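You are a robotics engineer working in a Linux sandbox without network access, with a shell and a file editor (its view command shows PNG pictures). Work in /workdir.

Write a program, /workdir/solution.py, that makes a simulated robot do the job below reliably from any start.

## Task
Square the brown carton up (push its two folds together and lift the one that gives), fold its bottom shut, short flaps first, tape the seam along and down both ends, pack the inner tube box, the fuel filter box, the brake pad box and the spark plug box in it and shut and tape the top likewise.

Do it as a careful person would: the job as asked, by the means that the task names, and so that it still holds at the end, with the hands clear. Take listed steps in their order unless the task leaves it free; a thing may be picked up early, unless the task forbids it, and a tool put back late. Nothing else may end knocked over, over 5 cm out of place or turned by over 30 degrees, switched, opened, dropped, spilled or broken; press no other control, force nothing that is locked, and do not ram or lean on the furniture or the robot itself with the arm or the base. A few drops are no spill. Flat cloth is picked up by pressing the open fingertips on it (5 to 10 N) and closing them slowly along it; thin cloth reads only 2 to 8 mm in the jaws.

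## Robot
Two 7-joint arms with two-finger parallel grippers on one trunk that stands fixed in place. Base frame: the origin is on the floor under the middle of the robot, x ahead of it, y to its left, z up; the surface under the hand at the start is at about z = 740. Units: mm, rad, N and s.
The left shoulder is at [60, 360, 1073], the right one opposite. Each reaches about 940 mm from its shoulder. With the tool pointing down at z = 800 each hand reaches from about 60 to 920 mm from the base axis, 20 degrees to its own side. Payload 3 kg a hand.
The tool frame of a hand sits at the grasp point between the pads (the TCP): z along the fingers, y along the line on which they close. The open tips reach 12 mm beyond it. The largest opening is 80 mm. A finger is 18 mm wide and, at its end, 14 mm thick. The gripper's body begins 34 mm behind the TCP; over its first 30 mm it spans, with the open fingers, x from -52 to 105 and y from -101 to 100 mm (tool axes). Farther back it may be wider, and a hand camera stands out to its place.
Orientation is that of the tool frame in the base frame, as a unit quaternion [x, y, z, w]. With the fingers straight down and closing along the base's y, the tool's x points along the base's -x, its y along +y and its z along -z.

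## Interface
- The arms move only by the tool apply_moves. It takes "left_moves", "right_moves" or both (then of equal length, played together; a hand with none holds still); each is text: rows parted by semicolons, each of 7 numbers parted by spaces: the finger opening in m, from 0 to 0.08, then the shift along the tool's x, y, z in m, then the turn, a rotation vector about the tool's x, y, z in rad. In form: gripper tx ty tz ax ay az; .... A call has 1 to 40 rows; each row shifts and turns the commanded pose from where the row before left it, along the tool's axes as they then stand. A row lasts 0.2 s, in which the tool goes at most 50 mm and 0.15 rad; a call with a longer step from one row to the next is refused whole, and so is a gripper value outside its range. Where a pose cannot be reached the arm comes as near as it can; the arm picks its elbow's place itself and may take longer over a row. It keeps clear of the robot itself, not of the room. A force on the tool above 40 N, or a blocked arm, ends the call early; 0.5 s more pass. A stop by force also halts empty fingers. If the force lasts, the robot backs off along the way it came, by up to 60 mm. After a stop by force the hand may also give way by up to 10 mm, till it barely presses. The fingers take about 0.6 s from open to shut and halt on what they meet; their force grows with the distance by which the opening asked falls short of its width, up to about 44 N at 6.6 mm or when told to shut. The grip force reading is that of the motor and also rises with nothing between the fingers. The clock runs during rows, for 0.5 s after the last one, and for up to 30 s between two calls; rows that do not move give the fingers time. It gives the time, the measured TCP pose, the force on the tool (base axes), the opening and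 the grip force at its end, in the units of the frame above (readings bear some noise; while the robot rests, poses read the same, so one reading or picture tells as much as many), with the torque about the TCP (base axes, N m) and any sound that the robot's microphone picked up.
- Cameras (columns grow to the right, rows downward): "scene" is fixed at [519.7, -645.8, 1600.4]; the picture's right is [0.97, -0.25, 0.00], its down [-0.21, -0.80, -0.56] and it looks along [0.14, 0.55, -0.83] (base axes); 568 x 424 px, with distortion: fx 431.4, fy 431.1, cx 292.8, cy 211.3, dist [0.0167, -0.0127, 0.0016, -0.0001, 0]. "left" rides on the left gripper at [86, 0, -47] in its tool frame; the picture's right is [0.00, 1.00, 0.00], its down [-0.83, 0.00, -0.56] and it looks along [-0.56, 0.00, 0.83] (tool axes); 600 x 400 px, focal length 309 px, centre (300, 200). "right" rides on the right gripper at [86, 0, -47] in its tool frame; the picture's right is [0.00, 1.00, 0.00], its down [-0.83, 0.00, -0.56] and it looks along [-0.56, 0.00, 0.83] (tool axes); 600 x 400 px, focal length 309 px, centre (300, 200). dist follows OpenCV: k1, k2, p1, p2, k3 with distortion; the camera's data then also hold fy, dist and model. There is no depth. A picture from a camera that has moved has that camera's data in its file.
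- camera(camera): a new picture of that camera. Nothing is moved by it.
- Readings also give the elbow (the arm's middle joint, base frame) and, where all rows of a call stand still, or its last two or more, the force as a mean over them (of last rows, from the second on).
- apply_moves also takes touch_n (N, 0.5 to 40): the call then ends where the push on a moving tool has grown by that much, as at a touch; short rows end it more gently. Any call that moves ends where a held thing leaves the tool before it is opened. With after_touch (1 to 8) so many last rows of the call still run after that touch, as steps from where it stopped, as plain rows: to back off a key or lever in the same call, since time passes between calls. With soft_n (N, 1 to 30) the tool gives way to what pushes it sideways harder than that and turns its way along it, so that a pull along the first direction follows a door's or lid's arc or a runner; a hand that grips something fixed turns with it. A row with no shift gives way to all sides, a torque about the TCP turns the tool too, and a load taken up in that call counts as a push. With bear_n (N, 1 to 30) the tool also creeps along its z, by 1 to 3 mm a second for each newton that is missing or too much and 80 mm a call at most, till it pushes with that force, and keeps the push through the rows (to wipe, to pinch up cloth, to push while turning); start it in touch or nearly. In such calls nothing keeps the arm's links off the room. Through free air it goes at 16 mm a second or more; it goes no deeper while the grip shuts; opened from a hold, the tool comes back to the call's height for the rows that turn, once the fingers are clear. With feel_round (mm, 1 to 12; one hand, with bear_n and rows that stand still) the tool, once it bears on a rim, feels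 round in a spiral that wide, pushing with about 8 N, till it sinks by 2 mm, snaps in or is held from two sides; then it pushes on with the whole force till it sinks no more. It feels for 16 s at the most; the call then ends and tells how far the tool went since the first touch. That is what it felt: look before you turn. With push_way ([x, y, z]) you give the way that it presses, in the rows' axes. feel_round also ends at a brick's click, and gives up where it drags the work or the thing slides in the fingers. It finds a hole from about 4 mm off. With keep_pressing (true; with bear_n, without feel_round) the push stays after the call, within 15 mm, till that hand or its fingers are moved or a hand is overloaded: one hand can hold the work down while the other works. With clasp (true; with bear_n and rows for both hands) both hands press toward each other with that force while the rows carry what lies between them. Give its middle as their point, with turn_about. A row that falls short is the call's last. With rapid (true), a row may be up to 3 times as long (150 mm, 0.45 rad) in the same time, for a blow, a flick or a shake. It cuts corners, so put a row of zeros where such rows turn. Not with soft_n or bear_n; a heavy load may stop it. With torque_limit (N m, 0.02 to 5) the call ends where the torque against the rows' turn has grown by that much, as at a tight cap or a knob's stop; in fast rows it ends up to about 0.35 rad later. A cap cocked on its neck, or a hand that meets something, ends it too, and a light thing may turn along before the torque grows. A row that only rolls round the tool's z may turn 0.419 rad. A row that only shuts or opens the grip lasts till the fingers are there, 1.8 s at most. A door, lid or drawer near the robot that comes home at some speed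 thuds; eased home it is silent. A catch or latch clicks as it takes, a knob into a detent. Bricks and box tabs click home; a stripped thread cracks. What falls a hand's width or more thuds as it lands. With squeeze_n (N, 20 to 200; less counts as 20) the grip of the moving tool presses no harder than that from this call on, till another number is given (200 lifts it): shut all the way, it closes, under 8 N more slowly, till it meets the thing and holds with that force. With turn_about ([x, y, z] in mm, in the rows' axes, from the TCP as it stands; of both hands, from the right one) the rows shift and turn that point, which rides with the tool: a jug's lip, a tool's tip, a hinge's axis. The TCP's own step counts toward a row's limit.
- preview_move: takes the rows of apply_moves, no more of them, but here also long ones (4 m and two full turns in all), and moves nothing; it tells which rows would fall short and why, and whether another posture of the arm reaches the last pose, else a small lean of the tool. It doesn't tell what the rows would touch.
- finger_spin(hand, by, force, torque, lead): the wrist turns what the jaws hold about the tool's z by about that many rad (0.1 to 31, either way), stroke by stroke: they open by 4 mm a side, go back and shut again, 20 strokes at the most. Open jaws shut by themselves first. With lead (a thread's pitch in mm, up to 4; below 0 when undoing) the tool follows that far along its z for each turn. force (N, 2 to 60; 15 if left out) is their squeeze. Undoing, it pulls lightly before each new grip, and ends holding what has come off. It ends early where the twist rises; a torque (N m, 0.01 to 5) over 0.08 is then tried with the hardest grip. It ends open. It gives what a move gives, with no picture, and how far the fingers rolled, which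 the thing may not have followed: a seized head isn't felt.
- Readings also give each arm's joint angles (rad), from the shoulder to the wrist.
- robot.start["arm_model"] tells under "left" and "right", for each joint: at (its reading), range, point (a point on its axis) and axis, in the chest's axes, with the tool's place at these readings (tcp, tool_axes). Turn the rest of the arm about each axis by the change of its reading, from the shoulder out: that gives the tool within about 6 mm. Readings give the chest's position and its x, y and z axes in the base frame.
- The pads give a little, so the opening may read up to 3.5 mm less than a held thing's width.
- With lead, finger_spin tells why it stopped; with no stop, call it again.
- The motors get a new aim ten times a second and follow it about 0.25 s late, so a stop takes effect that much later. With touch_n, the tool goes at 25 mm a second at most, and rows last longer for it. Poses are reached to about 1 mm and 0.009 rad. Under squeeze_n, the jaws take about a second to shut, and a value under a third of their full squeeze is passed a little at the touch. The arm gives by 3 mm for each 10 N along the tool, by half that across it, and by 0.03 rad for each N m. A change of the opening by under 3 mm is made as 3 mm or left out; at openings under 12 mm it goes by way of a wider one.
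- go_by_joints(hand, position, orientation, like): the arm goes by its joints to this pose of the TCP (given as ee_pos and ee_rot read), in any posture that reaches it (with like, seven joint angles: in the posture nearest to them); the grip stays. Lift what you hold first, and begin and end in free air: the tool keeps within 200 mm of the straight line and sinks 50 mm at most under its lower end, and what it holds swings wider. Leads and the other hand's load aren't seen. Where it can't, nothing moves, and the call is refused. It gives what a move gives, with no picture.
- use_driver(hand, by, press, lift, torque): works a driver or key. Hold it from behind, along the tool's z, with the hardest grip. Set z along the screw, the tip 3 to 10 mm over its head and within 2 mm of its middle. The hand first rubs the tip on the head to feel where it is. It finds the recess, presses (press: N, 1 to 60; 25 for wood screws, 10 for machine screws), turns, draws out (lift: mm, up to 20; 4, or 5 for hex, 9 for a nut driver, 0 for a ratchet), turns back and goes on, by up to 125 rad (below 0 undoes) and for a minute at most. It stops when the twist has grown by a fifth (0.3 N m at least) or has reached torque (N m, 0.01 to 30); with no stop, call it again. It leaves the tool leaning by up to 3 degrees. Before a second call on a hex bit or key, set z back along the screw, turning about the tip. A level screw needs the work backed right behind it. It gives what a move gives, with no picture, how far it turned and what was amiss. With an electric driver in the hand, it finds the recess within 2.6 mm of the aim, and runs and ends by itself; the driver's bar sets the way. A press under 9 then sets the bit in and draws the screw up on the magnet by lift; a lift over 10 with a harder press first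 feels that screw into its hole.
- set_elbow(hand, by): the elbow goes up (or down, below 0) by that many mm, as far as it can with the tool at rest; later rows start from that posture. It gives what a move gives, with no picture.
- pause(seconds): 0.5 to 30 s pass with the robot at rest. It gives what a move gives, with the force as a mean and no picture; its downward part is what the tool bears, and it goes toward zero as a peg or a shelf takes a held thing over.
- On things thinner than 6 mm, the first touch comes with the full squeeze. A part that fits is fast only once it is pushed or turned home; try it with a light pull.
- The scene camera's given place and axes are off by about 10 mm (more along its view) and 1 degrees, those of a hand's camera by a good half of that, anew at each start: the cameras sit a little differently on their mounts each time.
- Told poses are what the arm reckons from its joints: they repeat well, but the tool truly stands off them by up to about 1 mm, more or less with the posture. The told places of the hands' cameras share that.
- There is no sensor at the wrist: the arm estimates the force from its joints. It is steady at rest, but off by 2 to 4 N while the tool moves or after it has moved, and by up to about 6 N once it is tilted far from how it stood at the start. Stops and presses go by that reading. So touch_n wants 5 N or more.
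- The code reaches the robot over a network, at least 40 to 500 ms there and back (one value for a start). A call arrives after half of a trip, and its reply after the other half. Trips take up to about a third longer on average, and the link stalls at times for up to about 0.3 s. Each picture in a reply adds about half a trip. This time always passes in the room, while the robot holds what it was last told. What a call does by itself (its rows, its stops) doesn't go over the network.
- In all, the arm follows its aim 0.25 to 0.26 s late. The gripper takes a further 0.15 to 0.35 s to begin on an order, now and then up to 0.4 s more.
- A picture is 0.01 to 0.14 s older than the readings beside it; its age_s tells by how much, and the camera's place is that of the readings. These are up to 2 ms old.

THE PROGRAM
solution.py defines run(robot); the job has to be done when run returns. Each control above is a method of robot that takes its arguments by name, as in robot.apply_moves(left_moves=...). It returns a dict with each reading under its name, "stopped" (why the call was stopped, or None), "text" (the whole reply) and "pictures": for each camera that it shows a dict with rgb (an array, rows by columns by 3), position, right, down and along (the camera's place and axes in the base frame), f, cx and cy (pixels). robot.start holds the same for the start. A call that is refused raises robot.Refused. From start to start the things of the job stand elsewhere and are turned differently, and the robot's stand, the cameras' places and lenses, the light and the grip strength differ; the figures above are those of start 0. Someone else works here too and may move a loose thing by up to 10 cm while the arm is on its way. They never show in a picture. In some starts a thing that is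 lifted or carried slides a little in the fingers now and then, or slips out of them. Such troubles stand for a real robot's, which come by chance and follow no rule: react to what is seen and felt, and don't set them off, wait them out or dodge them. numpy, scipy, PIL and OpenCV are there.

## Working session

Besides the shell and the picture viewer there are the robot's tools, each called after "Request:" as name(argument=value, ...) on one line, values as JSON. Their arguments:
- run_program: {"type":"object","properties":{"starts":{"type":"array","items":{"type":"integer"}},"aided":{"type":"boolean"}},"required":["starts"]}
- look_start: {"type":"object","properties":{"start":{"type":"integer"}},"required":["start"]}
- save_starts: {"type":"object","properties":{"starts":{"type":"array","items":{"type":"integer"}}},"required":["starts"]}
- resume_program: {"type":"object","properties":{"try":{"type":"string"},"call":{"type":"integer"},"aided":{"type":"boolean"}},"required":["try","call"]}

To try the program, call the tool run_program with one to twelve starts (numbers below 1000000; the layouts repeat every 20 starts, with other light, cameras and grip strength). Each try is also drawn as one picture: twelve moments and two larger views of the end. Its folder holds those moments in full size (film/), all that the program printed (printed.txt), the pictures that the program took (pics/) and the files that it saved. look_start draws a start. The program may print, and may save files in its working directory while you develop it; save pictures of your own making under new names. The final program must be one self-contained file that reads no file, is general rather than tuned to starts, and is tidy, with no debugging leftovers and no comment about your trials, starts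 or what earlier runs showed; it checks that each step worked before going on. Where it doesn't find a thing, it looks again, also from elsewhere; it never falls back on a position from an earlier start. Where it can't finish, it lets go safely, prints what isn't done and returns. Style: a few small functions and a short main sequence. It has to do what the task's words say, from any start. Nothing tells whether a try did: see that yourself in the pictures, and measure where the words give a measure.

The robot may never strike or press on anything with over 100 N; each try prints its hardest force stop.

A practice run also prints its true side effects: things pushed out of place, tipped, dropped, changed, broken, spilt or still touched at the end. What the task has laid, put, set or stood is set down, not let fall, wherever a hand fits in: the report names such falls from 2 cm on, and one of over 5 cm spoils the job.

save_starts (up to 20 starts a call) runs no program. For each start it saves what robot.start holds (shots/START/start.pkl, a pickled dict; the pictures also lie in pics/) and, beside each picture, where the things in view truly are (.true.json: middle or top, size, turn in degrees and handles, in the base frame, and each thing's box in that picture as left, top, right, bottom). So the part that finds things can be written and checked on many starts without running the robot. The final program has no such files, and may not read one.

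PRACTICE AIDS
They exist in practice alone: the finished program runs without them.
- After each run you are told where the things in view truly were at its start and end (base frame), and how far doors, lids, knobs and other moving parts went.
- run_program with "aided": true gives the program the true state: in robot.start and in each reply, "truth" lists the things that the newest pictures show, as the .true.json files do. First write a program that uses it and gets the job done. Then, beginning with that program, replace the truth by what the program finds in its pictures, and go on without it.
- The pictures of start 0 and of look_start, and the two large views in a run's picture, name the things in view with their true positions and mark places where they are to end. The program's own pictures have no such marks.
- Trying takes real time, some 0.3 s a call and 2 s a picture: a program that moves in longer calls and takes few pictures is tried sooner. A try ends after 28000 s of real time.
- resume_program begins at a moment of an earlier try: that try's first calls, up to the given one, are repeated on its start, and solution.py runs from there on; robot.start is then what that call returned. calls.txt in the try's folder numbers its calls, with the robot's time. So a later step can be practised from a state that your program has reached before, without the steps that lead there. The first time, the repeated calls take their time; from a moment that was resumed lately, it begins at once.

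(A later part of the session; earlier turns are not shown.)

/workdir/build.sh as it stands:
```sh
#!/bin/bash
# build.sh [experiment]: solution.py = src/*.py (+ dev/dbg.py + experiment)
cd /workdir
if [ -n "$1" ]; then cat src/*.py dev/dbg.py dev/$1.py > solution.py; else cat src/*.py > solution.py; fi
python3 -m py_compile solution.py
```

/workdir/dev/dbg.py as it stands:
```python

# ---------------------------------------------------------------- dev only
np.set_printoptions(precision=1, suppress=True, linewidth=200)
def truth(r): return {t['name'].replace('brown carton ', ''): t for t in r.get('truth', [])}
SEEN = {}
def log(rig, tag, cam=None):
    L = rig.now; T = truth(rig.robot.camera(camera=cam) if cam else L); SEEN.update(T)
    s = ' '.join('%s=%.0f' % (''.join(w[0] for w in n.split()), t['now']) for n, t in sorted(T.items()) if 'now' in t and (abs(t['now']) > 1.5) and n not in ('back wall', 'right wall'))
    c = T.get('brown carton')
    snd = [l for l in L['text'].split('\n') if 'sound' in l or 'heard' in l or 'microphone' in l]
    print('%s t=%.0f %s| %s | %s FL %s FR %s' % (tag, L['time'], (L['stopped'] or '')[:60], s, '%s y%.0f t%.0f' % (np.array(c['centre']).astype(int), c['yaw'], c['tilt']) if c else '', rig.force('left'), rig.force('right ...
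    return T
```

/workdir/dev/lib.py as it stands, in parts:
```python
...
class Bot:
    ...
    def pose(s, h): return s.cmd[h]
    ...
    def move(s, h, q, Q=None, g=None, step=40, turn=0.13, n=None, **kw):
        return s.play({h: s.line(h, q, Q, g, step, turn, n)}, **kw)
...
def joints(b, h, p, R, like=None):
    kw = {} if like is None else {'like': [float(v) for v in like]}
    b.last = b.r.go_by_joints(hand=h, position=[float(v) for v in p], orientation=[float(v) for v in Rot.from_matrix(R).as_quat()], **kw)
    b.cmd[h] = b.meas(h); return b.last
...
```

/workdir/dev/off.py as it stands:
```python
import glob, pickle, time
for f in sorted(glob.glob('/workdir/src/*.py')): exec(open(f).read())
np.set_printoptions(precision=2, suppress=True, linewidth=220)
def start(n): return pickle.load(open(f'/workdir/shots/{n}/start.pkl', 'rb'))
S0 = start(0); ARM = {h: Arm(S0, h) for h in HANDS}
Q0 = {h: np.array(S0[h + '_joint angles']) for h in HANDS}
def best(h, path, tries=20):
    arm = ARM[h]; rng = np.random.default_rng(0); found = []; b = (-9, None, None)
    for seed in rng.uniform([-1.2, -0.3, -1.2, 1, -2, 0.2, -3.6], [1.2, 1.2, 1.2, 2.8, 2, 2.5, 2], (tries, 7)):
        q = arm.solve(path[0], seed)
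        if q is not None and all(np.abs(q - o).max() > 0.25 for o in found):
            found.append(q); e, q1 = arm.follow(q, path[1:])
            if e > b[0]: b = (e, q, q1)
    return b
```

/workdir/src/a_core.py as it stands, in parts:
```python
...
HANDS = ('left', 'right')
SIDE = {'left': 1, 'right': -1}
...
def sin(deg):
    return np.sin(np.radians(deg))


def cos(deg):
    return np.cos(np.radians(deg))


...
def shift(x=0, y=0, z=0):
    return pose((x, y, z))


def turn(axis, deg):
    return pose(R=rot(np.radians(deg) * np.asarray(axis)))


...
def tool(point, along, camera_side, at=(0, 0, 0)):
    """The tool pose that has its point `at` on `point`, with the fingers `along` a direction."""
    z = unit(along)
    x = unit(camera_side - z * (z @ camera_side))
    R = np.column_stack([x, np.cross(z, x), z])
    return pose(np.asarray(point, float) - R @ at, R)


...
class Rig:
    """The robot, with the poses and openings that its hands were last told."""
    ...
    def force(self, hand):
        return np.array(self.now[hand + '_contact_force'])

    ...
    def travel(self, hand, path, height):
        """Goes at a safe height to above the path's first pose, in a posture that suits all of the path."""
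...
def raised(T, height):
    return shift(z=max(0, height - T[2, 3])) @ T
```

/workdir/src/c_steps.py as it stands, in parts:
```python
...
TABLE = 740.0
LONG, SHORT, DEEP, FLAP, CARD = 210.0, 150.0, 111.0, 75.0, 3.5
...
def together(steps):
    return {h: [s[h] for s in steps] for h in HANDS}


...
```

Request:
resume_program(try="026_start12", call=17, aided=true)

```text
start 12: the program ran to its end; ended at 66 s after 18 calls; force stops 0; side effects: pc carton is still touched; pc carton back is still touched; picture: runs/030_start12/film.png
truly, at the start (base frame, mm): brown carton middle [626.0, -163.0, 742.0], turned -88.0 degrees; inner tube box middle [749.0, 35.0, 762.0], turned 157.0 degrees; brown carton inside top [577.0, -165.0, 818.0], turned -88.0 degrees; fuel filter box middle [789.0, 131.0, 760.0], turned 7.0 degrees; brake pad box middle [557.0, 145.0, 751.0], turned -106.0 degrees; spark plug box middle [561.0, 24.0, 753.0], turned 146.0 degrees; brown carton back bottom flap middle [537.0, -316.0, 751.0], turned to 0.0 degrees (shut 90.0, open 0.0); brown carton right bottom flap middle [542.0, -346.0, 744.0], turned to -0.0 degrees (shut 90.0, open 0.0); brown carton back wall middle [631.0, -313.0, 751.0], turned to 178.0 degrees (shut 90.0, open 0.0); brown carton right wall middle [632.0, -344.0, 744.0], turned to 2.0 degrees (shut 90.0, open 0.0); brown carton front bottom flap middle [532.0, -167.0, 742.0], turned to 0.0 degrees (shut 90.0, open 0.0); brown carton back top flap middle [725.0, -310.0, 751.0], turned to 0.0 degrees (shut 90.0, open 0.0); brown carton right top flap middle [722.0, -340.0, 744.0], turned to -0.0 degrees (shut 90.0, open 0.0); brown carton left bottom flap middle [535.0, -136.0, 748.0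], turned to 0.0 degrees (shut 90.0, open 0.0); brown carton left wall middle [625.0, -133.0, 748.0], turned to 2.0 degrees (shut 90.0, open 0.0); blue tape gun middle [673.0, -565.0, 769.0], turned 20.0 degrees
truly, at the end (base frame, mm): brown carton middle [636.0, -268.0, 908.0], turned -176.0 degrees; fuel filter box middle [789.0, 131.0, 760.0], turned 7.0 degrees; brake pad box middle [557.0, 145.0, 751.0], turned -106.0 degrees; brown carton back wall middle [634.0, -421.0, 913.0], turned to 94.0 degrees (shut 90.0, open 0.0); brown carton back top flap middle [666.0, -425.0, 825.0], turned to 0.0 degrees (shut 90.0, open 0.0); brown carton front top flap middle [668.0, -271.0, 820.0], turned to 0.0 degrees (shut 90.0, open 0.0); brown carton front bottom flap middle [604.0, -265.0, 996.0], turned to 0.0 degrees (shut 90.0, open 0.0); brown carton back bottom flap middle [602.0, -418.0, 1001.0], turned to 0.0 degrees (shut 90.0, open 0.0); brown carton left wall middle [735.0, -338.0, 947.0], turned to 86.1 degrees (shut 90.0, open 0.0); brown carton left top flap middle [766.0, -341.0, 862.0], turned to 0.0 degrees (shut 90.0, open 0.0); brown carton left bottom flap middle [704.0, -335.0, 1031.0], turned to 0.0 degrees (shut 90.0, open 0.0); brown carton right wall middle [534.0, -352.0, 874.0], turned to 86.1 degrees (shut 90.0, open 0.0); brown carton right bottom flap middle [504.0, -348.0, 958.0], turned to 0.0 degrees (shut 90.0, open 0.0); leaflet middle [965.0, -202.0, 873.0], turned -82.0 degrees
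truly, parts that move: brown carton back bottom flap turns from 90 (shut) to 0 (open) degrees: 0 at the start, 0 to 0 on the way, 0 at the end; brown carton right bottom flap turns from 90 (shut) to 0 (open) degrees: -0 at the start, -0 to -0 on the way, 0 at the end; brown carton back wall turns from 90 (shut) to 0 (open) degrees: 178 at the start, 90.8 to 178 on the way, 94 at the end; brown carton right wall turns from 90 (shut) to 0 (open) degrees: 2 at the start, 2 to 86.1 on the way, 86.1 at the end; brown carton front bottom flap turns from 90 (shut) to 0 (open) degrees: 0 at the start, 0 to 0 on the way, 0 at the end; brown carton back top flap turns from 90 (shut) to 0 (open) degrees: 0 at the start, 0 to 0 on the way, 0 at the end; brown carton right top flap turns from 90 (shut) to 0 (open) degrees: -0 at the start, -0 to -0 on the way, -0 at the end; brown carton left bottom flap turns from 90 (shut) to 0 (open) degrees: 0 at the start, 0 to 0 on the way, 0 at the end
clasp t=53 | lw=88 | [ 636 -269  848] y-91 t88 FL [ 1.5 15.   2.1] FR [  2.  -12.4   0.2]
turn (0, 12, 0) t=54 | lw=88 | [ 636 -269  858] y-92 t88 FL [ 1.7 13.5 -3.5] FR [  1.9 -12.4   0.1]
turn (8, 12, 0) t=55 | lw=88 | [ 637 -269  875] y-161 t87 FL [ 0.9 15.7 -2.6] FR [  2.5 -12.6  -0.7]
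turn (12, 12, 0) t=56 | lw=88 | [ 637 -269  883] y-166 t87 FL [ 2.7 14.1 -2.7] FR [  0.5 -12.5  -1.2]
turn (14, 12, 0) t=56 | lw=88 | [ 636 -268  886] y-168 t87 FL [ 1.3 13.4 -2.4] FR [  2.3 -11.5  -1.6]
turn (18, 12, 0) t=57 | lw=87 | [ 636 -269  892] y-170 t86 FL [ 1.2 14.3 -2.7] FR [  1.3 -12.8  -1.6]
turn (22, 12, 0) t=58 | lw=87 | [ 637 -269  898] y-172 t86 FL [ 0.5 14.4 -3.6] FR [  1.4 -13.1  -1.3]
turn (24, 12, 0) t=59 | lw=87 | [ 637 -269  901] y-171 t86 FL [ 0.  15.9 -2.9] FR [  1.2 -13.9  -0.7]
turn (26, 12, 0) t=60 | lw=87 | [ 637 -269  903] y-172 t86 FL [-0.1 16.2 -3. ] FR [  0.1 -13.4  -1.3]
turn (30, 12, 0) t=60 | lw=87 | [ 637 -268  908] y-173 t86 FL [ 2.  14.3 -2. ] FR [  1.1 -13.4  -0.1]
turn (35, 12, 0) t=62 | lw=87 | [ 636 -269  913] y-174 t86 FL [ 2.6 14.4 -2.5] FR [  1.  -12.4  -0.7]
turn (40, 12, 0) t=63 | lw=86 | [ 637 -268  915] y-175 t86 FL [ 0.5 15.3 -3.6] FR [  0.7 -13.   -0.9]
turn (50, 12, 0) t=64 | lw=86 | [ 636 -269  917] y-175 t86 FL [ 1.6 14.9 -3.8] FR [  1.3 -13.4  -0.3]
turn (60, 12, 0) t=65 | lw=86 | [ 636 -268  915] y-176 t87 FL [ 1.4 16.5 -4.6] FR [  1.3 -14.4   0.9]
turn (70, 12, 0) t=66 | lw=86 | [ 636 -268  908] y-176 t87 FL [ 1.7 14.  -3.4] FR [  0.4 -14.7   1.2]
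```

```bash
cd /workdir
tail -2 runs/030_start12/calls.txt; cat dev/lib.py | sed -n '/def gun_R/,$p' | head -40
cat > dev/e5.py <<'E'
def cp(middle, spot, squeeze, lean, rise):
    top = X * sin(lean) + Z * cos(lean)
    return {h: middle @ tool((spot[0], s * (SHORT / 2 + CARD - squeeze), spot[1]), -s * Y * cos(rise) - top * sin(rise),
                             top, at=(9, 0, 12)) for h, s in SIDE.items()}
def run(robot):
    rig = Rig(robot)
    edge = pose((626, -163, TABLE)) @ turn(Z, 2) @ shift(y=-105)
    base = edge @ shift(y=-76)
    def K(a, lift, dy=0): return base @ shift(x=-dy * 0.5, y=dy, z=108.5 * cos(a) + 130.5 * sin(a) + lift) @ turn(Y, a)
    def H(K, sq): return cp(K, (0, 30), sq, -58, 14)
    rig.jaw.update(left=44, right=44)
    rig.aim = H(K(70, 12), 4)
    C = {'clasp': True, 'bear_n': 14}
    for w in [(80, 12, 40), (90, 12, 100), (90, 2, 100)]:
        rig.move(step=15, swing=0.08, options=C, **H(K(*w), 4)); T = log(rig, 'turn %s' % (w,))
    for sq in (0, -4, -10, -20, -50):
        rig.move(step=4, **H(K(90, 1, 100), sq)); log(rig, 'off %d' % sq)
    for h in HANDS: rig.move(**{h: raised(shift(y=SIDE[h] * 60) @ rig.aim[h], TABLE + 380)})
    for h in HANDS:
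        T = tool((520, -240 + SIDE[h] * 210, TABLE + 400), -Z, SIDE[h] * Y)
        rig.travel(h, [T], TABLE + 380)
    T = log(rig, 'free', 'scene'); robot.camera(camera='left'); robot.camera(camera='right')
    for k, t in T.items(): print(k, {a: b for a, b in t.items() if a not in ('name', 'box')})
    print(rig.joints('left'), rig.joints('right'))
E
./build.sh e5
```

```text
34 65.2 s apply_moves
35 66.4 s apply_moves
def gun_R(d, psi):
    Z = np.array([0,0,1.]); psi = np.radians(psi); d = np.array(d, float)
    x = -np.cos(psi)*Z - np.sin(psi)*d; y = -np.cos(psi)*d + np.sin(psi)*Z
    return np.column_stack([x, y, np.cross(x, y)])
def gun_tool(d, psi, roller, G, grip):
    Rg = gun_R(d, psi); return np.array(roller, float) + Rg @ (grip - ROLLER), Rg @ G
def sounds(L): return [l for l in L['text'].split('\n') if 'sound' in l or 'heard' in l or 'microphone' in l]
```

Request:
resume_program(try="030_start12", call=35, aided=true)

```text
start 12: the program ran to its end; ended at 92 s after 17 calls; force stops 0; side effects: none; picture: runs/031_start12/film.png
truly, at the start (base frame, mm): brown carton middle [626.0, -163.0, 742.0], turned -88.0 degrees; inner tube box middle [749.0, 35.0, 762.0], turned 157.0 degrees; brown carton inside top [577.0, -165.0, 818.0], turned -88.0 degrees; fuel filter box middle [789.0, 131.0, 760.0], turned 7.0 degrees; brake pad box middle [557.0, 145.0, 751.0], turned -106.0 degrees; spark plug box middle [561.0, 24.0, 753.0], turned 146.0 degrees; brown carton back bottom flap middle [537.0, -316.0, 751.0], turned to 0.0 degrees (shut 90.0, open 0.0); brown carton right bottom flap middle [542.0, -346.0, 744.0], turned to -0.0 degrees (shut 90.0, open 0.0); brown carton back wall middle [631.0, -313.0, 751.0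], turned to 178.0 degrees (shut 90.0, open 0.0); brown carton right wall middle [632.0, -344.0, 744.0], turned to 2.0 degrees (shut 90.0, open 0.0); brown carton front bottom flap middle [532.0, -167.0, 742.0], turned to 0.0 degrees (shut 90.0, open 0.0); brown carton back top flap middle [725.0, -310.0, 751.0], turned to 0.0 degrees (shut 90.0, open 0.0); brown carton right top flap middle [722.0, -340.0, 744.0], turned to -0.0 degrees (shut 90.0, open 0.0); brown carton left bottom flap middle [535.0, -136.0, 748.0], turned to 0.0 degrees (shut 90.0, open 0.0); brown carton left wall middle [625.0, -133.0, 748.0], turned to 2.0 degrees (shut 90.0, open 0.0); blue tape gun middle [673.0, -565.0, 769.0], turned 20.0 degrees
truly, at the end (base frame, mm): brown carton middle [579.0, -169.0, 871.0], turned -177.0 degrees; inner tube box middle [749.0, 35.0, 762.0], turned 157.0 degrees; fuel filter box middle [789.0, 131.0, 760.0], turned 7.0 degrees; spark plug box middle [561.0, 24.0, 753.0], turned 146.0 degrees; brown carton back bottom flap middle [581.0, -323.0, 965.0], turned to 0.0 degrees (shut 90.0, open 0.0); brown carton front bottom flap middle [579.0, -169.0, 965.0], turned to 0.0 degrees (shut 90.0, open 0.0); brown carton right bottom flap middle [473.0, -250.0, 961.0], turned to 0.0 degrees (shut 90.0, open 0.0); brown carton back wall middle [581.0, -323.0, 871.0], turned to 91.9 degrees (shut 90.0, open 0.0); brown carton left bottom flap middle [687.0, -241.0, 961.0], turned to 0.0 degrees (shut 90.0, open 0.0); brown carton right wall middle [473.0, -251.0, 871.0], turned to 88.1 degrees (shut 90.0, open 0.0); brown carton left wall middle [687.0, -241.0, 871.0], turned to 88.1 degrees (shut 90.0, open 0.0); brown carton back top flap middle [581.0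, -323.0, 778.0], turned to 0.0 degrees (shut 90.0, open 0.0); brown carton front top flap middle [579.0, -170.0, 778.0], turned to 1.4 degrees (shut 90.0, open 0.0); brown carton right top flap middle [473.0, -250.0, 782.0], turned to 0.0 degrees (shut 90.0, open 0.0); blue tape gun middle [673.0, -565.0, 769.0], turned 20.0 degrees; brown carton left top flap middle [687.0, -241.0, 782.0], turned to 0.0 degrees (shut 90.0, open 0.0)
truly, parts that move: brown carton back bottom flap turns from 90 (shut) to 0 (open) degrees: 0 at the start, 0 to 0 on the way, 0 at the end; brown carton right bottom flap turns from 90 (shut) to 0 (open) degrees: -0 at the start, -0 to -0 on the way, 0 at the end; brown carton back wall turns from 90 (shut) to 0 (open) degrees: 178 at the start, 90.8 to 178 on the way, 91.9 at the end; brown carton right wall turns from 90 (shut) to 0 (open) degrees: 2 at the start, 2 to 88.1 on the way, 88.1 at the end; brown carton front bottom flap turns from 90 (shut) to 0 (open) degrees: 0 at the start, 0 to 0 on the way, 0 at the end; brown carton back top flap turns from 90 (shut) to 0 (open) degrees: 0 at the start, 0 to 0 on the way, 0 at the end; brown carton right top flap turns from 90 (shut) to 0 (open) degrees: -0 at the start, -0 to -0 on the way, 0 at the end; brown carton left bottom flap turns from 90 (shut) to 0 (open) degrees: 0 at the start, 0 to 0 on the way, 0 at the end
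w': -177.0}
fuel filter box {'centre': [789.0, 131.0, 760.0], 'size': [75.0, 42.0, 40.0], 'yaw': 7.0, 'tilt': 0, 'foot_top_z': [740.0, 780.0]}
back bottom flap {'centre': [581.0, -323.0, 965.0], 'handles': [[547.0, -324.0, 995.0]], 'moves': 'turns', 'axis': [-1.0, -0.04, 0.0], 'pivot': [581.0, -323.0, 927.0], 'now': 0.0, 'shut_open': [90.0, 0.0]}
front bottom flap {'centre': [579.0, -169.0, 965.0], 'handles': [[613.0, -168.0, 995.0]], 'moves': 'turns', 'axis': [1.0, 0.04, 0.0], 'pivot': [579.0, -169.0, 927.0], 'now': 0.0, 'shut_open': [90.0, 0.0]}
right bottom flap {'centre': [473.0, -250.0, 961.0], 'handles': [[473.0, -226.0, 991.0]], 'moves': 'turns', 'axis': [-0.01, 1.0, 0.0], 'pivot': [473.0, -250.0, 923.0], 'now': 0.0, 'shut_open': [90.0, 0.0]}
back wall {'centre': [581.0, -323.0, 871.0], 'moves': 'turns', 'axis': [0.0, 0.0, 1.0], 'pivot': [476.0, -325.0, 871.0], 'now': 91.9, 'shut_open': [90.0, 0.0]}
left bottom flap {'centre': [687.0, -241.0, 961.0], 'handles': [[687.0, -265.0, 991.0]], 'moves': 'turns', 'axis': [0.01, -1.0, 0.0], 'pivot': [687.0, -241.0, 923.0], 'now': 0.0, 'shut_open': [90.0, 0.0]}
right wall {'centre': [473.0, -251.0, 871.0], 'moves': 'turns', 'axis': [0.0, 0.0, 1.0], 'pivot': [474.0, -175.0, 871.0], 'now': 88.1, 'shut_open': [90.0, 0.0]}
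left wall {'centre': [687.0, -241.0, 871.0], 'moves': 'turns', 'axis': [0.0, 0.0, 1.0], 'pivot': [686.0, -316.0, 871.0], 'now': 88.1, 'shut_open': [90.0, 0.0]}
back top flap {'centre': [581.0, -323.0, 778.0], 'handles': [[581.0, -323.0, 748.0]], 'moves': 'turns', 'axis': [1.0, 0.04, 0.0], 'pivot': [581.0, -323.0, 816.0], 'now': 0.0, 'shut_open': [90.0, 0.0]}
front top flap {'centre': [579.0, -170.0, 778.0], 'handles': [[579.0, -171.0, 748.0]], 'moves': 'turns', 'axis': [-1.0, -0.04, 0.0], 'pivot': [579.0, -169.0, 816.0], 'now': 1.4, 'shut_open': [90.0, 0.0]}
right top flap {'centre': [473.0, -250.0, 782.0], 'handles': [[473.0, -250.0, 752.0]], 'moves': 'turns', 'axis': [0.01, -1.0, 0.0], 'pivot': [473.0, -250.0, 820.0], 'now': 0.0, 'shut_open': [90.0, 0.0]}
blue tape gun {'centre': [673.0, -565.0, 769.0], 'size': [307.0, 125.0, 58.0], 'yaw': 20.0, 'tilt': 0, 'foot_top_z': [740.0, 798.0], 'handles': [[592.0, -614.0, 769.0]]}
left top flap {'centre': [687.0, -241.0, 782.0], 'handles': [[687.0, -241.0, 752.0]], 'moves': 'turns', 'axis': [-0.01, 1.0, 0.0], 'pivot': [687.0, -241.0, 820.0], 'now': 0.0, 'shut_open': [90.0, 0.0]}
[ 0.3  0.1  0.5  1.7 -0.1  1.3 -0.8] [-0.7 -0.3  0.4  2.2  0.1  1.2 -1.9]
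```

```bash
cd /workdir; tail -1 runs/031_start12/calls.txt
cat >> src/c_steps.py <<'E'


def flap_pose(hinge, out, camera, angle, radius, lean, jaw=80.0):
    """The inner finger of open jaws on the outside of a flap that is folded by `angle`; `out` points away from the carton."""
    along, face = Z * cos(angle) - out * sin(angle), out * cos(angle) + Z * sin(angle)
    tip = hinge + radius * along + face * (CARD + 7 * (abs(cos(angle + lean)) + abs(sin(angle + lean))))
    T = tool(tip, -Z * cos(lean) - out * sin(lean), camera)
    return T @ shift(y=np.sign(T[:3, 1] @ out) * (jaw / 2 + 7), z=-5)
E
cat > dev/e6.py <<'E'
def run(robot):
    rig = Rig(robot)
    F = pose((580, -246, 927)) @ turn(Z, 2.3)
    def S(angle, r, lean=15, up=0):
        return {h: F @ shift(z=up) @ flap_pose(np.array([s * 105, 0, -3.5]), s * X, s * (Y * cos(15) + X * sin(15)), angle, r, lean) for h, s in SIDE.items()}
    arc = [S(-15, 58), S(0, 58), S(20, 56), S(40, 52), S(60, 48), S(75, 44), S(90, 40)]
    rig.jaw.update(left=80, right=80)
    for h in HANDS: rig.travel(h, [S(-15, 58, up=50)[h]] + [a[h] for a in arc], TABLE + 320)
    rig.move(**arc[0]); log(rig, 'beside', 'scene')
    for a, p in zip((0, 20, 40, 60, 75, 90), arc[1:]):
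        rig.move(step=10, **p); log(rig, 'fold %d' % a)
    log(rig, 'at 90', 'scene')
    rig.move(step=10, **S(20, 50)); log(rig, 'back')
    for a, r in ((110, 38), (125, 36), (135, 36), (145, 36)):
        rig.move(step=10, **together([S(60, 46), S(90, 40), S(a, r)])); log(rig, 'fold %d' % a)
        rig.move(step=10, **together([S(90, 40), S(40, 48)])); log(rig, 'back')
    rig.move(**S(40, 48, up=90)); log(rig, 'up', 'scene')
E
./build.sh e6
```

```text
52 92.3 s camera
```

Request:
resume_program(try="031_start12", call=52, aided=true)

```text
start 12: the program crashed; ended at 92 s after 0 calls; force stops 0; side effects: none; picture: runs/032_start12/film.png
truly, at the start (base frame, mm): brown carton middle [626.0, -163.0, 742.0], turned -88.0 degrees; inner tube box middle [749.0, 35.0, 762.0], turned 157.0 degrees; brown carton inside top [577.0, -165.0, 818.0], turned -88.0 degrees; fuel filter box middle [789.0, 131.0, 760.0], turned 7.0 degrees; brake pad box middle [557.0, 145.0, 751.0], turned -106.0 degrees; spark plug box middle [561.0, 24.0, 753.0], turned 146.0 degrees; brown carton back bottom flap middle [537.0, -316.0, 751.0], turned to 0.0 degrees (shut 90.0, open 0.0); brown carton right bottom flap middle [542.0, -346.0, 744.0], turned to -0.0 degrees (shut 90.0, open 0.0); brown carton back wall middle [631.0, -313.0, 751.0], turned to 178.0 degrees (shut 90.0, open 0.0); brown carton right wall middle [632.0, -344.0, 744.0], turned to 2.0 degrees (shut 90.0, open 0.0); brown carton front bottom flap middle [532.0, -167.0, 742.0], turned to 0.0 degrees (shut 90.0, open 0.0); brown carton back top flap middle [725.0, -310.0, 751.0], turned to 0.0 degrees (shut 90.0, open 0.0); brown carton right top flap middle [722.0, -340.0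, 744.0], turned to -0.0 degrees (shut 90.0, open 0.0); brown carton left bottom flap middle [535.0, -136.0, 748.0], turned to 0.0 degrees (shut 90.0, open 0.0); brown carton left wall middle [625.0, -133.0, 748.0], turned to 2.0 degrees (shut 90.0, open 0.0); blue tape gun middle [673.0, -565.0, 769.0], turned 20.0 degrees
truly, at the end (base frame, mm): brown carton middle [579.0, -169.0, 871.0], turned -177.0 degrees; inner tube box middle [749.0, 35.0, 762.0], turned 157.0 degrees; brown carton inside top [582.0, -246.0, 921.0], turned -177.0 degrees; fuel filter box middle [789.0, 131.0, 760.0], turned 7.0 degrees; brown carton back bottom flap middle [581.0, -323.0, 965.0], turned to 0.0 degrees (shut 90.0, open 0.0); brown carton front bottom flap middle [579.0, -169.0, 965.0], turned to 0.0 degrees (shut 90.0, open 0.0); brown carton right bottom flap middle [473.0, -250.0, 961.0], turned to 0.0 degrees (shut 90.0, open 0.0); brown carton back wall middle [581.0, -323.0, 871.0], turned to 91.9 degrees (shut 90.0, open 0.0); brown carton left bottom flap middle [687.0, -241.0, 961.0], turned to 0.0 degrees (shut 90.0, open 0.0); brown carton right wall middle [473.0, -251.0, 871.0], turned to 88.1 degrees (shut 90.0, open 0.0); brown carton left wall middle [687.0, -241.0, 871.0], turned to 88.1 degrees (shut 90.0, open 0.0); brown carton back top flap middle [581.0, -323.0, 778.0], turned to 0.0 degrees (shut 90.0, open 0.0); brown carton front top flap middle [579.0, -170.0, 778.0], turned to 1.4 degrees (shut 90.0, open 0.0); brown carton right top flap middle [473.0, -250.0, 782.0], turned to 0.0 degrees (shut 90.0, open 0.0); blue tape gun middle [673.0, -565.0, 769.0], turned 20.0 degrees; brown carton left top flap middle [687.0, -241.0, 782.0], turned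 to 0.0 degrees (shut 90.0, open 0.0)
truly, parts that move: brown carton back bottom flap turns from 90 (shut) to 0 (open) degrees: 0 at the start, 0 to 0 on the way, 0 at the end; brown carton right bottom flap turns from 90 (shut) to 0 (open) degrees: -0 at the start, -0 to -0 on the way, 0 at the end; brown carton back wall turns from 90 (shut) to 0 (open) degrees: 178 at the start, 91.6 to 178 on the way, 91.9 at the end; brown carton right wall turns from 90 (shut) to 0 (open) degrees: 2 at the start, 2 to 88.4 on the way, 88.1 at the end; brown carton front bottom flap turns from 90 (shut) to 0 (open) degrees: 0 at the start, 0 to 0 on the way, 0 at the end; brown carton back top flap turns from 90 (shut) to 0 (open) degrees: 0 at the start, 0 to 0 on the way, 0 at the end; brown carton right top flap turns from 90 (shut) to 0 (open) degrees: -0 at the start, -0 to -0 on the way, 0 at the end; brown carton left bottom flap turns from 90 (shut) to 0 (open) degrees: 0 at the start, 0 to 0 on the way, 0 at the end
      travel left ease -9.00 best -9.00 None
Traceback (most recent call last):
  File "solution.py", line 304, in run
    for h in HANDS: rig.travel(h, [S(-15, 58, up=50)[h]] + [a[h] for a in arc], TABLE + 320)
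                    ~~~~~~~~~~^^^^^^^^^^^^^^^^^^^^^^^^^^^^^^^^^^^^^^^^^^^^^^^^^^^^^^^^^^^^^^
  File "solution.py", line 240, in travel
    raise Trouble('the %s arm does not reach' % hand)
<run_path>.Trouble: the left arm does not reach
```

```bash
cd /workdir; cat > dev/m1.py <<'E'
exec(open('/workdir/dev/off.py').read())
import sys
from multiprocessing import Pool
def cp(middle, spot, squeeze, lean, rise):
    top = X * sin(lean) + Z * cos(lean)
    return {h: middle @ tool((spot[0], s * (SHORT / 2 + CARD - squeeze), spot[1]), -s * Y * cos(rise) - top * sin(rise), top, at=(9, 0, 12)) for h, s in SIDE.items()}
def short(x, y, yaw, h, end, cam):
    F = pose((x, y, 927)) @ turn(Z, yaw)
    return [F @ flap_pose(np.array([end * 105, 0, -3.5]), end * X, cam * Y * cos(15) + end * X * sin(15), a, r, 15) for a, r in ((-15, 58), (60, 48), (135, 36))]
def long_(x, y, yaw, h, cam):
    F = pose((x, y, 927)) @ turn(Z, yaw); s = SIDE[h]
    return [F @ flap_pose(np.array([0, s * 75, 0]), s * Y, cam * X, a, r, 15) for a, r in ((-15, 58), (60, 48), (90, 50))]
def flip(x, y, yaw, h, lean):
    return [cp(pose((x, y, TABLE + 108.5 * cos(a) + 130.5 * sin(a) + 8)) @ turn(Z, yaw) @ turn(Y, a), (0, 45), 0, lean, 14)[h] for a in (0, 30, 60, 90)]
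def job(k):
    x, y = k; o = []
    for h, p in (('left', short(x, y, 0, 'left', -1, 1)), ('left', short(x, y, 0, 'left', -1, -1)), ('right', short(x, y, 0, 'right', 1, 1)), ('right', short(x, y, 0, 'right', 1, -1)),
                 ('left', long_(x, y, 0, 'left', -1)), ('right', long_(x, y, 0, 'right', -1)),
                 ('left', flip(x, y, 0, 'left', -70)), ('right', flip(x, y, 0, 'right', -70)), ('left', flip(x, y, 0, 'left', -45)), ('right', flip(x, y, 0, 'right', -45))):
        o.append(max(-1, best(h, p, 12)[0]))
    return k, np.array(o)
print('        sL+  sL-  sR+  sR-   lL   lR  f70L f70R f45L f45R')
with Pool(2) as P:
    for k, o in P.map(job, [(x, y) for x in (420, 500, 580, 660) for y in (-100, -200, -300, -400)]): print(k, o)
E
time python3 dev/m1.py
```

```text
        sL+  sL-  sR+  sR-   lL   lR  f70L f70R f45L f45R
(420, -100) [0.65 0.64 0.26 1.01 0.54 0.33 0.48 0.31 0.54 0.32]
(420, -200) [0.59 0.63 0.32 0.86 0.7  0.27 0.5  0.38 0.53 0.38]
(420, -300) [0.33 0.47 0.35 0.82 0.66 0.27 0.3  0.53 0.38 0.55]
(420, -400) [0.   0.12 0.51 0.77 0.47 0.36 0.27 0.76 0.33 0.76]
(500, -100) [0.75 0.48 0.23 0.99 0.72 0.53 0.68 0.54 0.71 0.55]
(500, -200) [0.61 0.48 0.36 1.15 0.87 0.5  0.55 0.59 0.71 0.6 ]
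(500, -300) [0.33 0.41 0.52 1.09 0.55 0.54 0.51 0.73 0.63 0.75]
(500, -400) [-1.    0.06  0.67  1.09  0.32  0.57  0.48  0.92  0.42  0.86]
(580, -100) [ 0.83  0.32  0.07 -1.    0.96  0.79  0.9   0.78  0.64  0.71]
(580, -200) [0.61 0.32 0.28 0.66 0.8  0.76 0.76 0.83 0.58 0.78]
(580, -300) [0.31 0.24 0.46 0.8  0.44 0.77 0.69 0.94 0.48 0.78]
(580, -400) [-1.   -1.    0.56  0.82 -1.    0.85  0.42  0.84  0.26  0.71]
(660, -100) [ 0.83  0.19 -1.   -1.    0.99  1.05  0.81  0.88  0.48  0.57]
(660, -200) [ 0.58  0.15 -1.   -1.    0.6   1.02  0.71  0.83  0.39  0.59]
(660, -300) [ 0.18  0.03 -1.   -1.    0.23  1.06  0.51  0.75  0.21  0.59]
(660, -400) [-1.   -1.   -1.   -1.   -1.    1.13 -1.    0.59 -1.    0.47]
real	0m3.543s
user	0m6.522s
sys	0m0.059s
```

```bash
cd /workdir; sed -i 's/flap_pose(np.array(\[s \* 105, 0, -3.5\]), s \* X, s \* (Y \* cos(15) + X \* sin(15)), angle, r, lean)/flap_pose(np.array([-s * 105, 0, -3.5]), -s * X, s * (Y * cos(15) - X * sin(15)), angle, r, lean)/' dev/e6.py; ./build.sh e6
```

```text
(no output)
```

Request:
resume_program(try="031_start12", call=52, aided=true)

```text
start 12: the program ran to its end; ended at 129 s after 23 calls; force stops 0; side effects: none; picture: runs/033_start12/film.png
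truly, at the start (base frame, mm): brown carton middle [626.0, -163.0, 742.0], turned -88.0 degrees; inner tube box middle [749.0, 35.0, 762.0], turned 157.0 degrees; brown carton inside top [577.0, -165.0, 818.0], turned -88.0 degrees; fuel filter box middle [789.0, 131.0, 760.0], turned 7.0 degrees; brake pad box middle [557.0, 145.0, 751.0], turned -106.0 degrees; spark plug box middle [561.0, 24.0, 753.0], turned 146.0 degrees; brown carton back bottom flap middle [537.0, -316.0, 751.0], turned to 0.0 degrees (shut 90.0, open 0.0); brown carton right bottom flap middle [542.0, -346.0, 744.0], turned to -0.0 degrees (shut 90.0, open 0.0); brown carton back wall middle [631.0, -313.0, 751.0], turned to 178.0 degrees (shut 90.0, open 0.0); brown carton right wall middle [632.0, -344.0, 744.0], turned to 2.0 degrees (shut 90.0, open 0.0); brown carton front bottom flap middle [532.0, -167.0, 742.0], turned to 0.0 degrees (shut 90.0, open 0.0); brown carton back top flap middle [725.0, -310.0, 751.0], turned to 0.0 degrees (shut 90.0, open 0.0); brown carton right top flap middle [722.0, -340.0, 744.0], turned to -0.0 degrees (shut 90.0, open 0.0); brown carton left bottom flap middle [535.0, -136.0, 748.0], turned to 0.0 degrees (shut 90.0, open 0.0); brown carton left wall middle [625.0, -133.0, 748.0], turned to 2.0 degrees (shut 90.0, open 0.0); blue tape gun middle [673.0, -565.0, 769.0], turned 20.0 degrees
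truly, at the end (base frame, mm): brown carton middle [578.0, -171.0, 871.0], turned -178.0 degrees; inner tube box middle [749.0, 35.0, 762.0], turned 157.0 degrees; brown carton inside top [581.0, -247.0, 921.0], turned -178.0 degrees; fuel filter box middle [789.0, 131.0, 760.0], turned 7.0 degrees; brake pad box middle [557.0, 145.0, 751.0], turned -106.0 degrees; spark plug box middle [561.0, 24.0, 753.0], turned 146.0 degrees; brown carton left bottom flap middle [649.0, -243.0, 938.0], turned to 67.1 degrees (shut 90.0, open 0.0); brown carton right bottom flap middle [507.0, -252.0, 936.0], turned to 70.4 degrees (shut 90.0, open 0.0); brown carton front bottom flap middle [578.0, -170.0, 965.0], turned to -1.5 degrees (shut 90.0, open 0.0); brown carton back bottom flap middle [577.0, -325.0, 965.0], turned to -1.5 degrees (shut 90.0, open 0.0); brown carton right wall middle [471.0, -252.0, 871.0], turned to 87.2 degrees (shut 90.0, open 0.0); brown carton left wall middle [684.0, -243.0, 871.0], turned to 87.2 degrees (shut 90.0, open 0.0); brown carton back wall middle [577.0, -324.0, 871.0], turned to 92.8 degrees (shut 90.0, open 0.0); brown carton right top flap middle [471.0, -252.0, 782.0], turned to 0.0 degrees (shut 90.0, open 0.0); brown carton left top flap middle [684.0, -243.0, 782.0], turned to 0.0 degrees (shut 90.0, open 0.0); brown carton back top flap middle [577.0, -324.0, 778.0], turned to 1.0 degrees (shut 90.0, open 0.0)
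truly, parts that move: brown carton back bottom flap turns from 90 (shut) to 0 (open) degrees: 0 at the start, -1.5 to 0 on the way, -1.5 at the end; brown carton right bottom flap turns from 90 (shut) to 0 (open) degrees: -0 at the start, -0 to 137.8 on the way, 70.4 at the end; brown carton back wall turns from 90 (shut) to 0 (open) degrees: 178 at the start, 91.9 to 178 on the way, 92.8 at the end; brown carton right wall turns from 90 (shut) to 0 (open) degrees: 2 at the start, 2 to 88.1 on the way, 87.2 at the end; brown carton front bottom flap turns from 90 (shut) to 0 (open) degrees: 0 at the start, -1.5 to 0 on the way, -1.5 at the end; brown carton back top flap turns from 90 (shut) to 0 (open) degrees: 0 at the start, 0 to 1.1 on the way, 1 at the end; brown carton right top flap turns from 90 (shut) to 0 (open) degrees: -0 at the start, -0 to -0 on the way, 0 at the end; brown carton left bottom flap turns from 90 (shut) to 0 (open) degrees: 0 at the start, 0 to 131.2 on the way, 67.1 at the end
      travel left ease 0.39 best 0.53 [ 0.3  0.8  1.2  1.4 -1.   1.4  0.3]
      travel right ease 0.47 best -9.00 None
beside t=102 | lw=87 | [ 579 -169  871] y-177 t90 FL [ 0.3 -0.2  0.4] FR [1.1 0.  0.5]
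fold 0 t=104 | lbf=8 lw=84 rbf=8 | [ 580 -169  875] y-178 t90 FL [-3.8  0.3  0.3] FR [ 2.7 -0.4  0.2]
fold 20 t=105 | lbf=28 lw=84 rbf=27 | [ 582 -170  879] y-179 t90 FL [-7.5 -1.5  0. ] FR [ 6.7 -0.5  0.2]
fold 40 t=106 | lbf=45 lw=87 rbf=39 | [ 581 -169  871] y-178 t90 FL [-5.2 -0.5  0.9] FR [6.6 0.1 1.6]
fold 60 t=107 | lbf=61 lw=87 rbf=57 | [ 581 -169  871] y-178 t90 FL [-5.  -0.7  2.3] FR [ 3.5 -1.4  1.9]
fold 75 t=108 | ftf=2 lbf=72 lw=87 rbf=70 | [ 582 -168  871] y-178 t90 FL [-0.6 -1.6  5. ] FR [ 1.9 -0.3  4.4]
fold 90 t=108 | ftf=2 lbf=82 lw=87 rbf=80 | [ 582 -168  871] y-178 t90 FL [2.1 0.3 7.9] FR [-2.8 -0.6  5.5]
at 90 t=108 | ftf=2 lbf=82 lw=87 rbf=80 | [ 582 -168  871] y-178 t90 FL [2.1 0.3 7.9] FR [-2.8 -0.6  5.5]
back t=110 | lbf=40 lw=87 rbf=39 | [ 582 -168  871] y-178 t90 FL [-1.  -0.9  1.9] FR [ 0.  -1.   0.4]
fold 110 t=113 | lbf=98 lw=88 rbf=102 | [ 580 -169  871] y-177 t90 FL [-1.1 -0.1  5.7] FR [ 1.8 -0.2  4.9]
back t=115 | lbf=49 lw=87 rbf=51 | [ 580 -169  871] y-177 t90 FL [-2.5 -1.2 -0.6] FR [ 0.2 -1.6  0.9]
fold 125 t=117 | lbf=110 lw=88 rbf=117 | [ 579 -170  871] y-178 t90 FL [ 0.6 -1.7  7.5] FR [ 0.5 -1.9  6.4]
back t=119 | lbf=56 lw=87 rbf=59 | [ 579 -170  871] y-178 t90 FL [ 0.5  0.4 -0.3] FR [-1.  -1.   0.4]
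fold 135 t=121 | lbf=121 lw=87 rbf=127 | [ 578 -171  871] y-178 t90 FL [-0.9  0.4  5.4] FR [ 0.2 -0.4  5.9]
back t=123 | lbf=61 lw=87 rbf=65 | [ 578 -171  871] y-178 t90 FL [ 0.2 -1.3  1.1] FR [ 0.1 -0.6  0.7]
fold 145 t=125 | lbf=131 lw=87 rbf=138 | [ 578 -171  871] y-178 t90 FL [-0.2  0.2  5.4] FR [-0.2 -0.5  5.3]
back t=128 | lbf=67 lw=87 rbf=70 | [ 578 -171  871] y-178 t90 FL [-0.6 -0.3 -1.3] FR [-0.9 -1.8 -0.6]
up t=129 | lbf=67 lw=87 rbf=70 | [ 578 -171  871] y-178 t90 FL [-1.1 -2.2 -0.9] FR [ 0.1 -0.9  1.5]
```

```bash
cd /workdir; tail -1 runs/033_start12/calls.txt
cat > dev/e7.py <<'E'
def run(robot):
    rig = Rig(robot)
    F = pose((578, -247.5, 927)) @ turn(Z, 2)
    def S(angle, r, lean=35, up=0):
        return {h: F @ shift(z=up) @ flap_pose(np.array([0, s * 75, 0]), s * Y, -X, angle, r, lean) for h, s in SIDE.items()}
    A = ((-15, 60, 10), (0, 60, 10), (10, 58, 12), (20, 56, 15), (30, 54, 18), (40, 52, 20), (50, 50, 25), (60, 48, 30), (75, 44, 35), (90, 42, 35), (96, 42, 35), (102, 42, 35))
    arc = [S(*a) for a in A]
    rig.jaw.update(left=80, right=80)
    rig.move(left=shift(y=160, z=40) @ rig.aim['left'], right=shift(y=-160, z=40) @ rig.aim['right'])
    for h in HANDS: rig.travel(h, [S(*A[0], up=50)[h]] + [a[h] for a in arc], TABLE + 320)
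    rig.move(**arc[0]); log(rig, 'beside', 'scene')
    for a, p in zip(A[1:], arc[1:]):
        if rig.move(step=10, **p): break
        log(rig, 'fold %d' % a[0])
        if max(abs(rig.force(h)).max() for h in HANDS) > 22: break
    log(rig, 'at end', 'scene'); robot.camera(camera='left')
E
./build.sh e7
```

```text
75 128.8 s camera
```

Request:
resume_program(try="033_start12", call=75, aided=true)

```text
start 12: the program ran to its end; ended at 142 s after 10 calls; force stops 0; side effects: pc carton back bottom is still touched; pc carton front bottom is still touched; picture: runs/034_start12/film.png
truly, at the start (base frame, mm): brown carton middle [626.0, -163.0, 742.0], turned -88.0 degrees; inner tube box middle [749.0, 35.0, 762.0], turned 157.0 degrees; brown carton inside top [577.0, -165.0, 818.0], turned -88.0 degrees; fuel filter box middle [789.0, 131.0, 760.0], turned 7.0 degrees; brake pad box middle [557.0, 145.0, 751.0], turned -106.0 degrees; spark plug box middle [561.0, 24.0, 753.0], turned 146.0 degrees; brown carton back bottom flap middle [537.0, -316.0, 751.0], turned to 0.0 degrees (shut 90.0, open 0.0); brown carton right bottom flap middle [542.0, -346.0, 744.0], turned to -0.0 degrees (shut 90.0, open 0.0); brown carton back wall middle [631.0, -313.0, 751.0], turned to 178.0 degrees (shut 90.0, open 0.0); brown carton right wall middle [632.0, -344.0, 744.0], turned to 2.0 degrees (shut 90.0, open 0.0); brown carton front bottom flap middle [532.0, -167.0, 742.0], turned to 0.0 degrees (shut 90.0, open 0.0); brown carton back top flap middle [725.0, -310.0, 751.0], turned to 0.0 degrees (shut 90.0, open 0.0); brown carton right top flap middle [722.0, -340.0, 744.0], turned to -0.0 degrees (shut 90.0, open 0.0);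 brown carton left bottom flap middle [535.0, -136.0, 748.0], turned to 0.0 degrees (shut 90.0, open 0.0); brown carton left wall middle [625.0, -133.0, 748.0], turned to 2.0 degrees (shut 90.0, open 0.0); blue tape gun middle [673.0, -565.0, 769.0], turned 20.0 degrees
truly, at the end (base frame, mm): brown carton middle [582.0, -172.0, 871.0], turned 179.0 degrees; inner tube box middle [749.0, 35.0, 762.0], turned 157.0 degrees; fuel filter box middle [789.0, 131.0, 760.0], turned 7.0 degrees; spark plug box middle [561.0, 24.0, 753.0], turned 146.0 degrees; brown carton back bottom flap middle [578.0, -320.0, 965.0], turned to 7.6 degrees (shut 90.0, open 0.0); brown carton front bottom flap middle [582.0, -176.0, 965.0], turned to 6.9 degrees (shut 90.0, open 0.0); brown carton back wall middle [578.0, -325.0, 871.0], turned to 90.2 degrees (shut 90.0, open 0.0); brown carton left bottom flap middle [652.0, -250.0, 938.0], turned to 67.5 degrees (shut 90.0, open 0.0); brown carton right bottom flap middle [509.0, -247.0, 936.0], turned to 70.6 degrees (shut 90.0, open 0.0); brown carton left wall middle [687.0, -251.0, 871.0], turned to 89.8 degrees (shut 90.0, open 0.0); brown carton right wall middle [473.0, -246.0, 871.0], turned to 89.8 degrees (shut 90.0, open 0.0); brown carton back top flap middle [578.0, -324.0, 778.0], turned to 1.5 degrees (shut 90.0, open 0.0); brown carton front top flap middle [582.0, -172.0, 778.0], turned to 0.6 degrees (shut 90.0, open 0.0); brown carton left top flap middle [687.0, -251.0, 782.0], turned to 0.0 degrees (shut 90.0, open 0.0); brown carton right top flap middle [473.0, -246.0, 782.0], turned to 0.0 degrees (shut 90.0, open 0.0); blue tape gun middle [673.0, -565.0, 769.0], turned 20.0 degrees
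truly, parts that move: brown carton back bottom flap turns from 90 (shut) to 0 (open) degrees: 0 at the start, -1.5 to 7.6 on the way, 7.6 at the end; brown carton right bottom flap turns from 90 (shut) to 0 (open) degrees: -0 at the start, -0 to 137.8 on the way, 70.6 at the end; brown carton back wall turns from 90 (shut) to 0 (open) degrees: 178 at the start, 90.2 to 178 on the way, 90.2 at the end; brown carton right wall turns from 90 (shut) to 0 (open) degrees: 2 at the start, 2 to 89.8 on the way, 89.8 at the end; brown carton front bottom flap turns from 90 (shut) to 0 (open) degrees: 0 at the start, -1.5 to 6.9 on the way, 6.9 at the end; brown carton back top flap turns from 90 (shut) to 0 (open) degrees: 0 at the start, 0 to 1.6 on the way, 1.5 at the end; brown carton right top flap turns from 90 (shut) to 0 (open) degrees: -0 at the start, -0 to -0 on the way, 0 at the end; brown carton left bottom flap turns from 90 (shut) to 0 (open) degrees: 0 at the start, 0 to 131.2 on the way, 67.5 at the end
      travel left ease 0.64 best -9.00 None
      travel right ease 0.58 best -9.00 None
beside t=138 | lbf=67 lw=87 rbf=70 | [ 578 -171  871] y-178 t90 FL [ 1.6 -0.5 -0.8] FR [-0.3 -0.5  2. ]
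fold 0 t=139 | lbf=67 lw=87 rbf=70 | [ 578 -171  871] y-178 t90 FL [-1.4  0.5 -1.3] FR [ 0.6 -1.6  0.7]
fold 10 t=140 | bbf=7 fbf=6 lbf=67 lw=90 rbf=71 | [ 580 -171  872] y179 t90 FL [-2.1  7.1 -1. ] FR [ 0.7 -7.6  0.2]
fold 20 t=141 | bbf=8 btf=2 fbf=7 lbf=67 lw=90 rbf=71 | [ 582 -172  871] y179 t90 FL [-2.6 22.   4.1] FR [ -0.9 -22.8   5.9]
at end t=141 | bbf=8 fbf=7 lbf=67 lw=90 rbf=71 | [ 582 -172  871] y179 t90 FL [-2.6 22.   4.1] FR [ -0.9 -22.8   5.9]
```

```bash
cd /workdir
cat > dev/e7.py <<'E'
def run(robot):
    rig = Rig(robot)
    F = pose((578, -247.5, 927)) @ turn(Z, 2)
    def S(h, angle, r, lean=35, x=0, up=0):
        s = SIDE[h]
        return F @ shift(z=up) @ flap_pose(np.array([x, s * 75, 0]), s * Y, -X, angle, r, lean)
    A = ((-15, 60, 10), (0, 60, 10), (20, 56, 15), (40, 50, 25), (60, 42, 35), (75, 36, 35), (90, 32, 35), (100, 32, 35))
    def hold(z): return F @ tool((0, -46, z), -Z, -Y, at=(0, 0, 12))
    rig.jaw.update(left=80, right=80)
    rig.move(left=shift(y=160, z=40) @ rig.aim['left'])
    rig.travel('left', [S('left', *A[0], up=50)] + [S('left', *a) for a in A], TABLE + 320)
    rig.move(left=S('left', *A[0]))
    rig.travel('right', [hold(100), hold(0)], TABLE + 320)
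    for z in (30, 15, 8, 3, -2, -7):
        rig.move(step=15, right=hold(z)); log(rig, 'hold %d' % z)
        if rig.force('right')[2] > 20: break
    log(rig, 'held', 'scene')
    for a in A[1:]:
        if rig.move(step=10, left=S('left', *a)): break
        log(rig, 'fold %d' % a[0])
        if abs(rig.force('left')).max() > 22: return
    rig.move(right=hold(100)); log(rig, 'holder off', 'scene')
    rig.move(right=shift(y=-120) @ hold(100))
    rig.travel('right', [S('right', *A[0], up=50)] + [S('right', *a) for a in A], TABLE + 300)
    for a in A:
        if rig.move(step=10, right=S('right', *a)): break
        log(rig, 'fold %d' % a[0])
        if abs(rig.force('right')).max() > 22: return
    log(rig, 'at end', 'scene'); robot.camera(camera='left')
E
./build.sh e7
```

```text
(no output)
```

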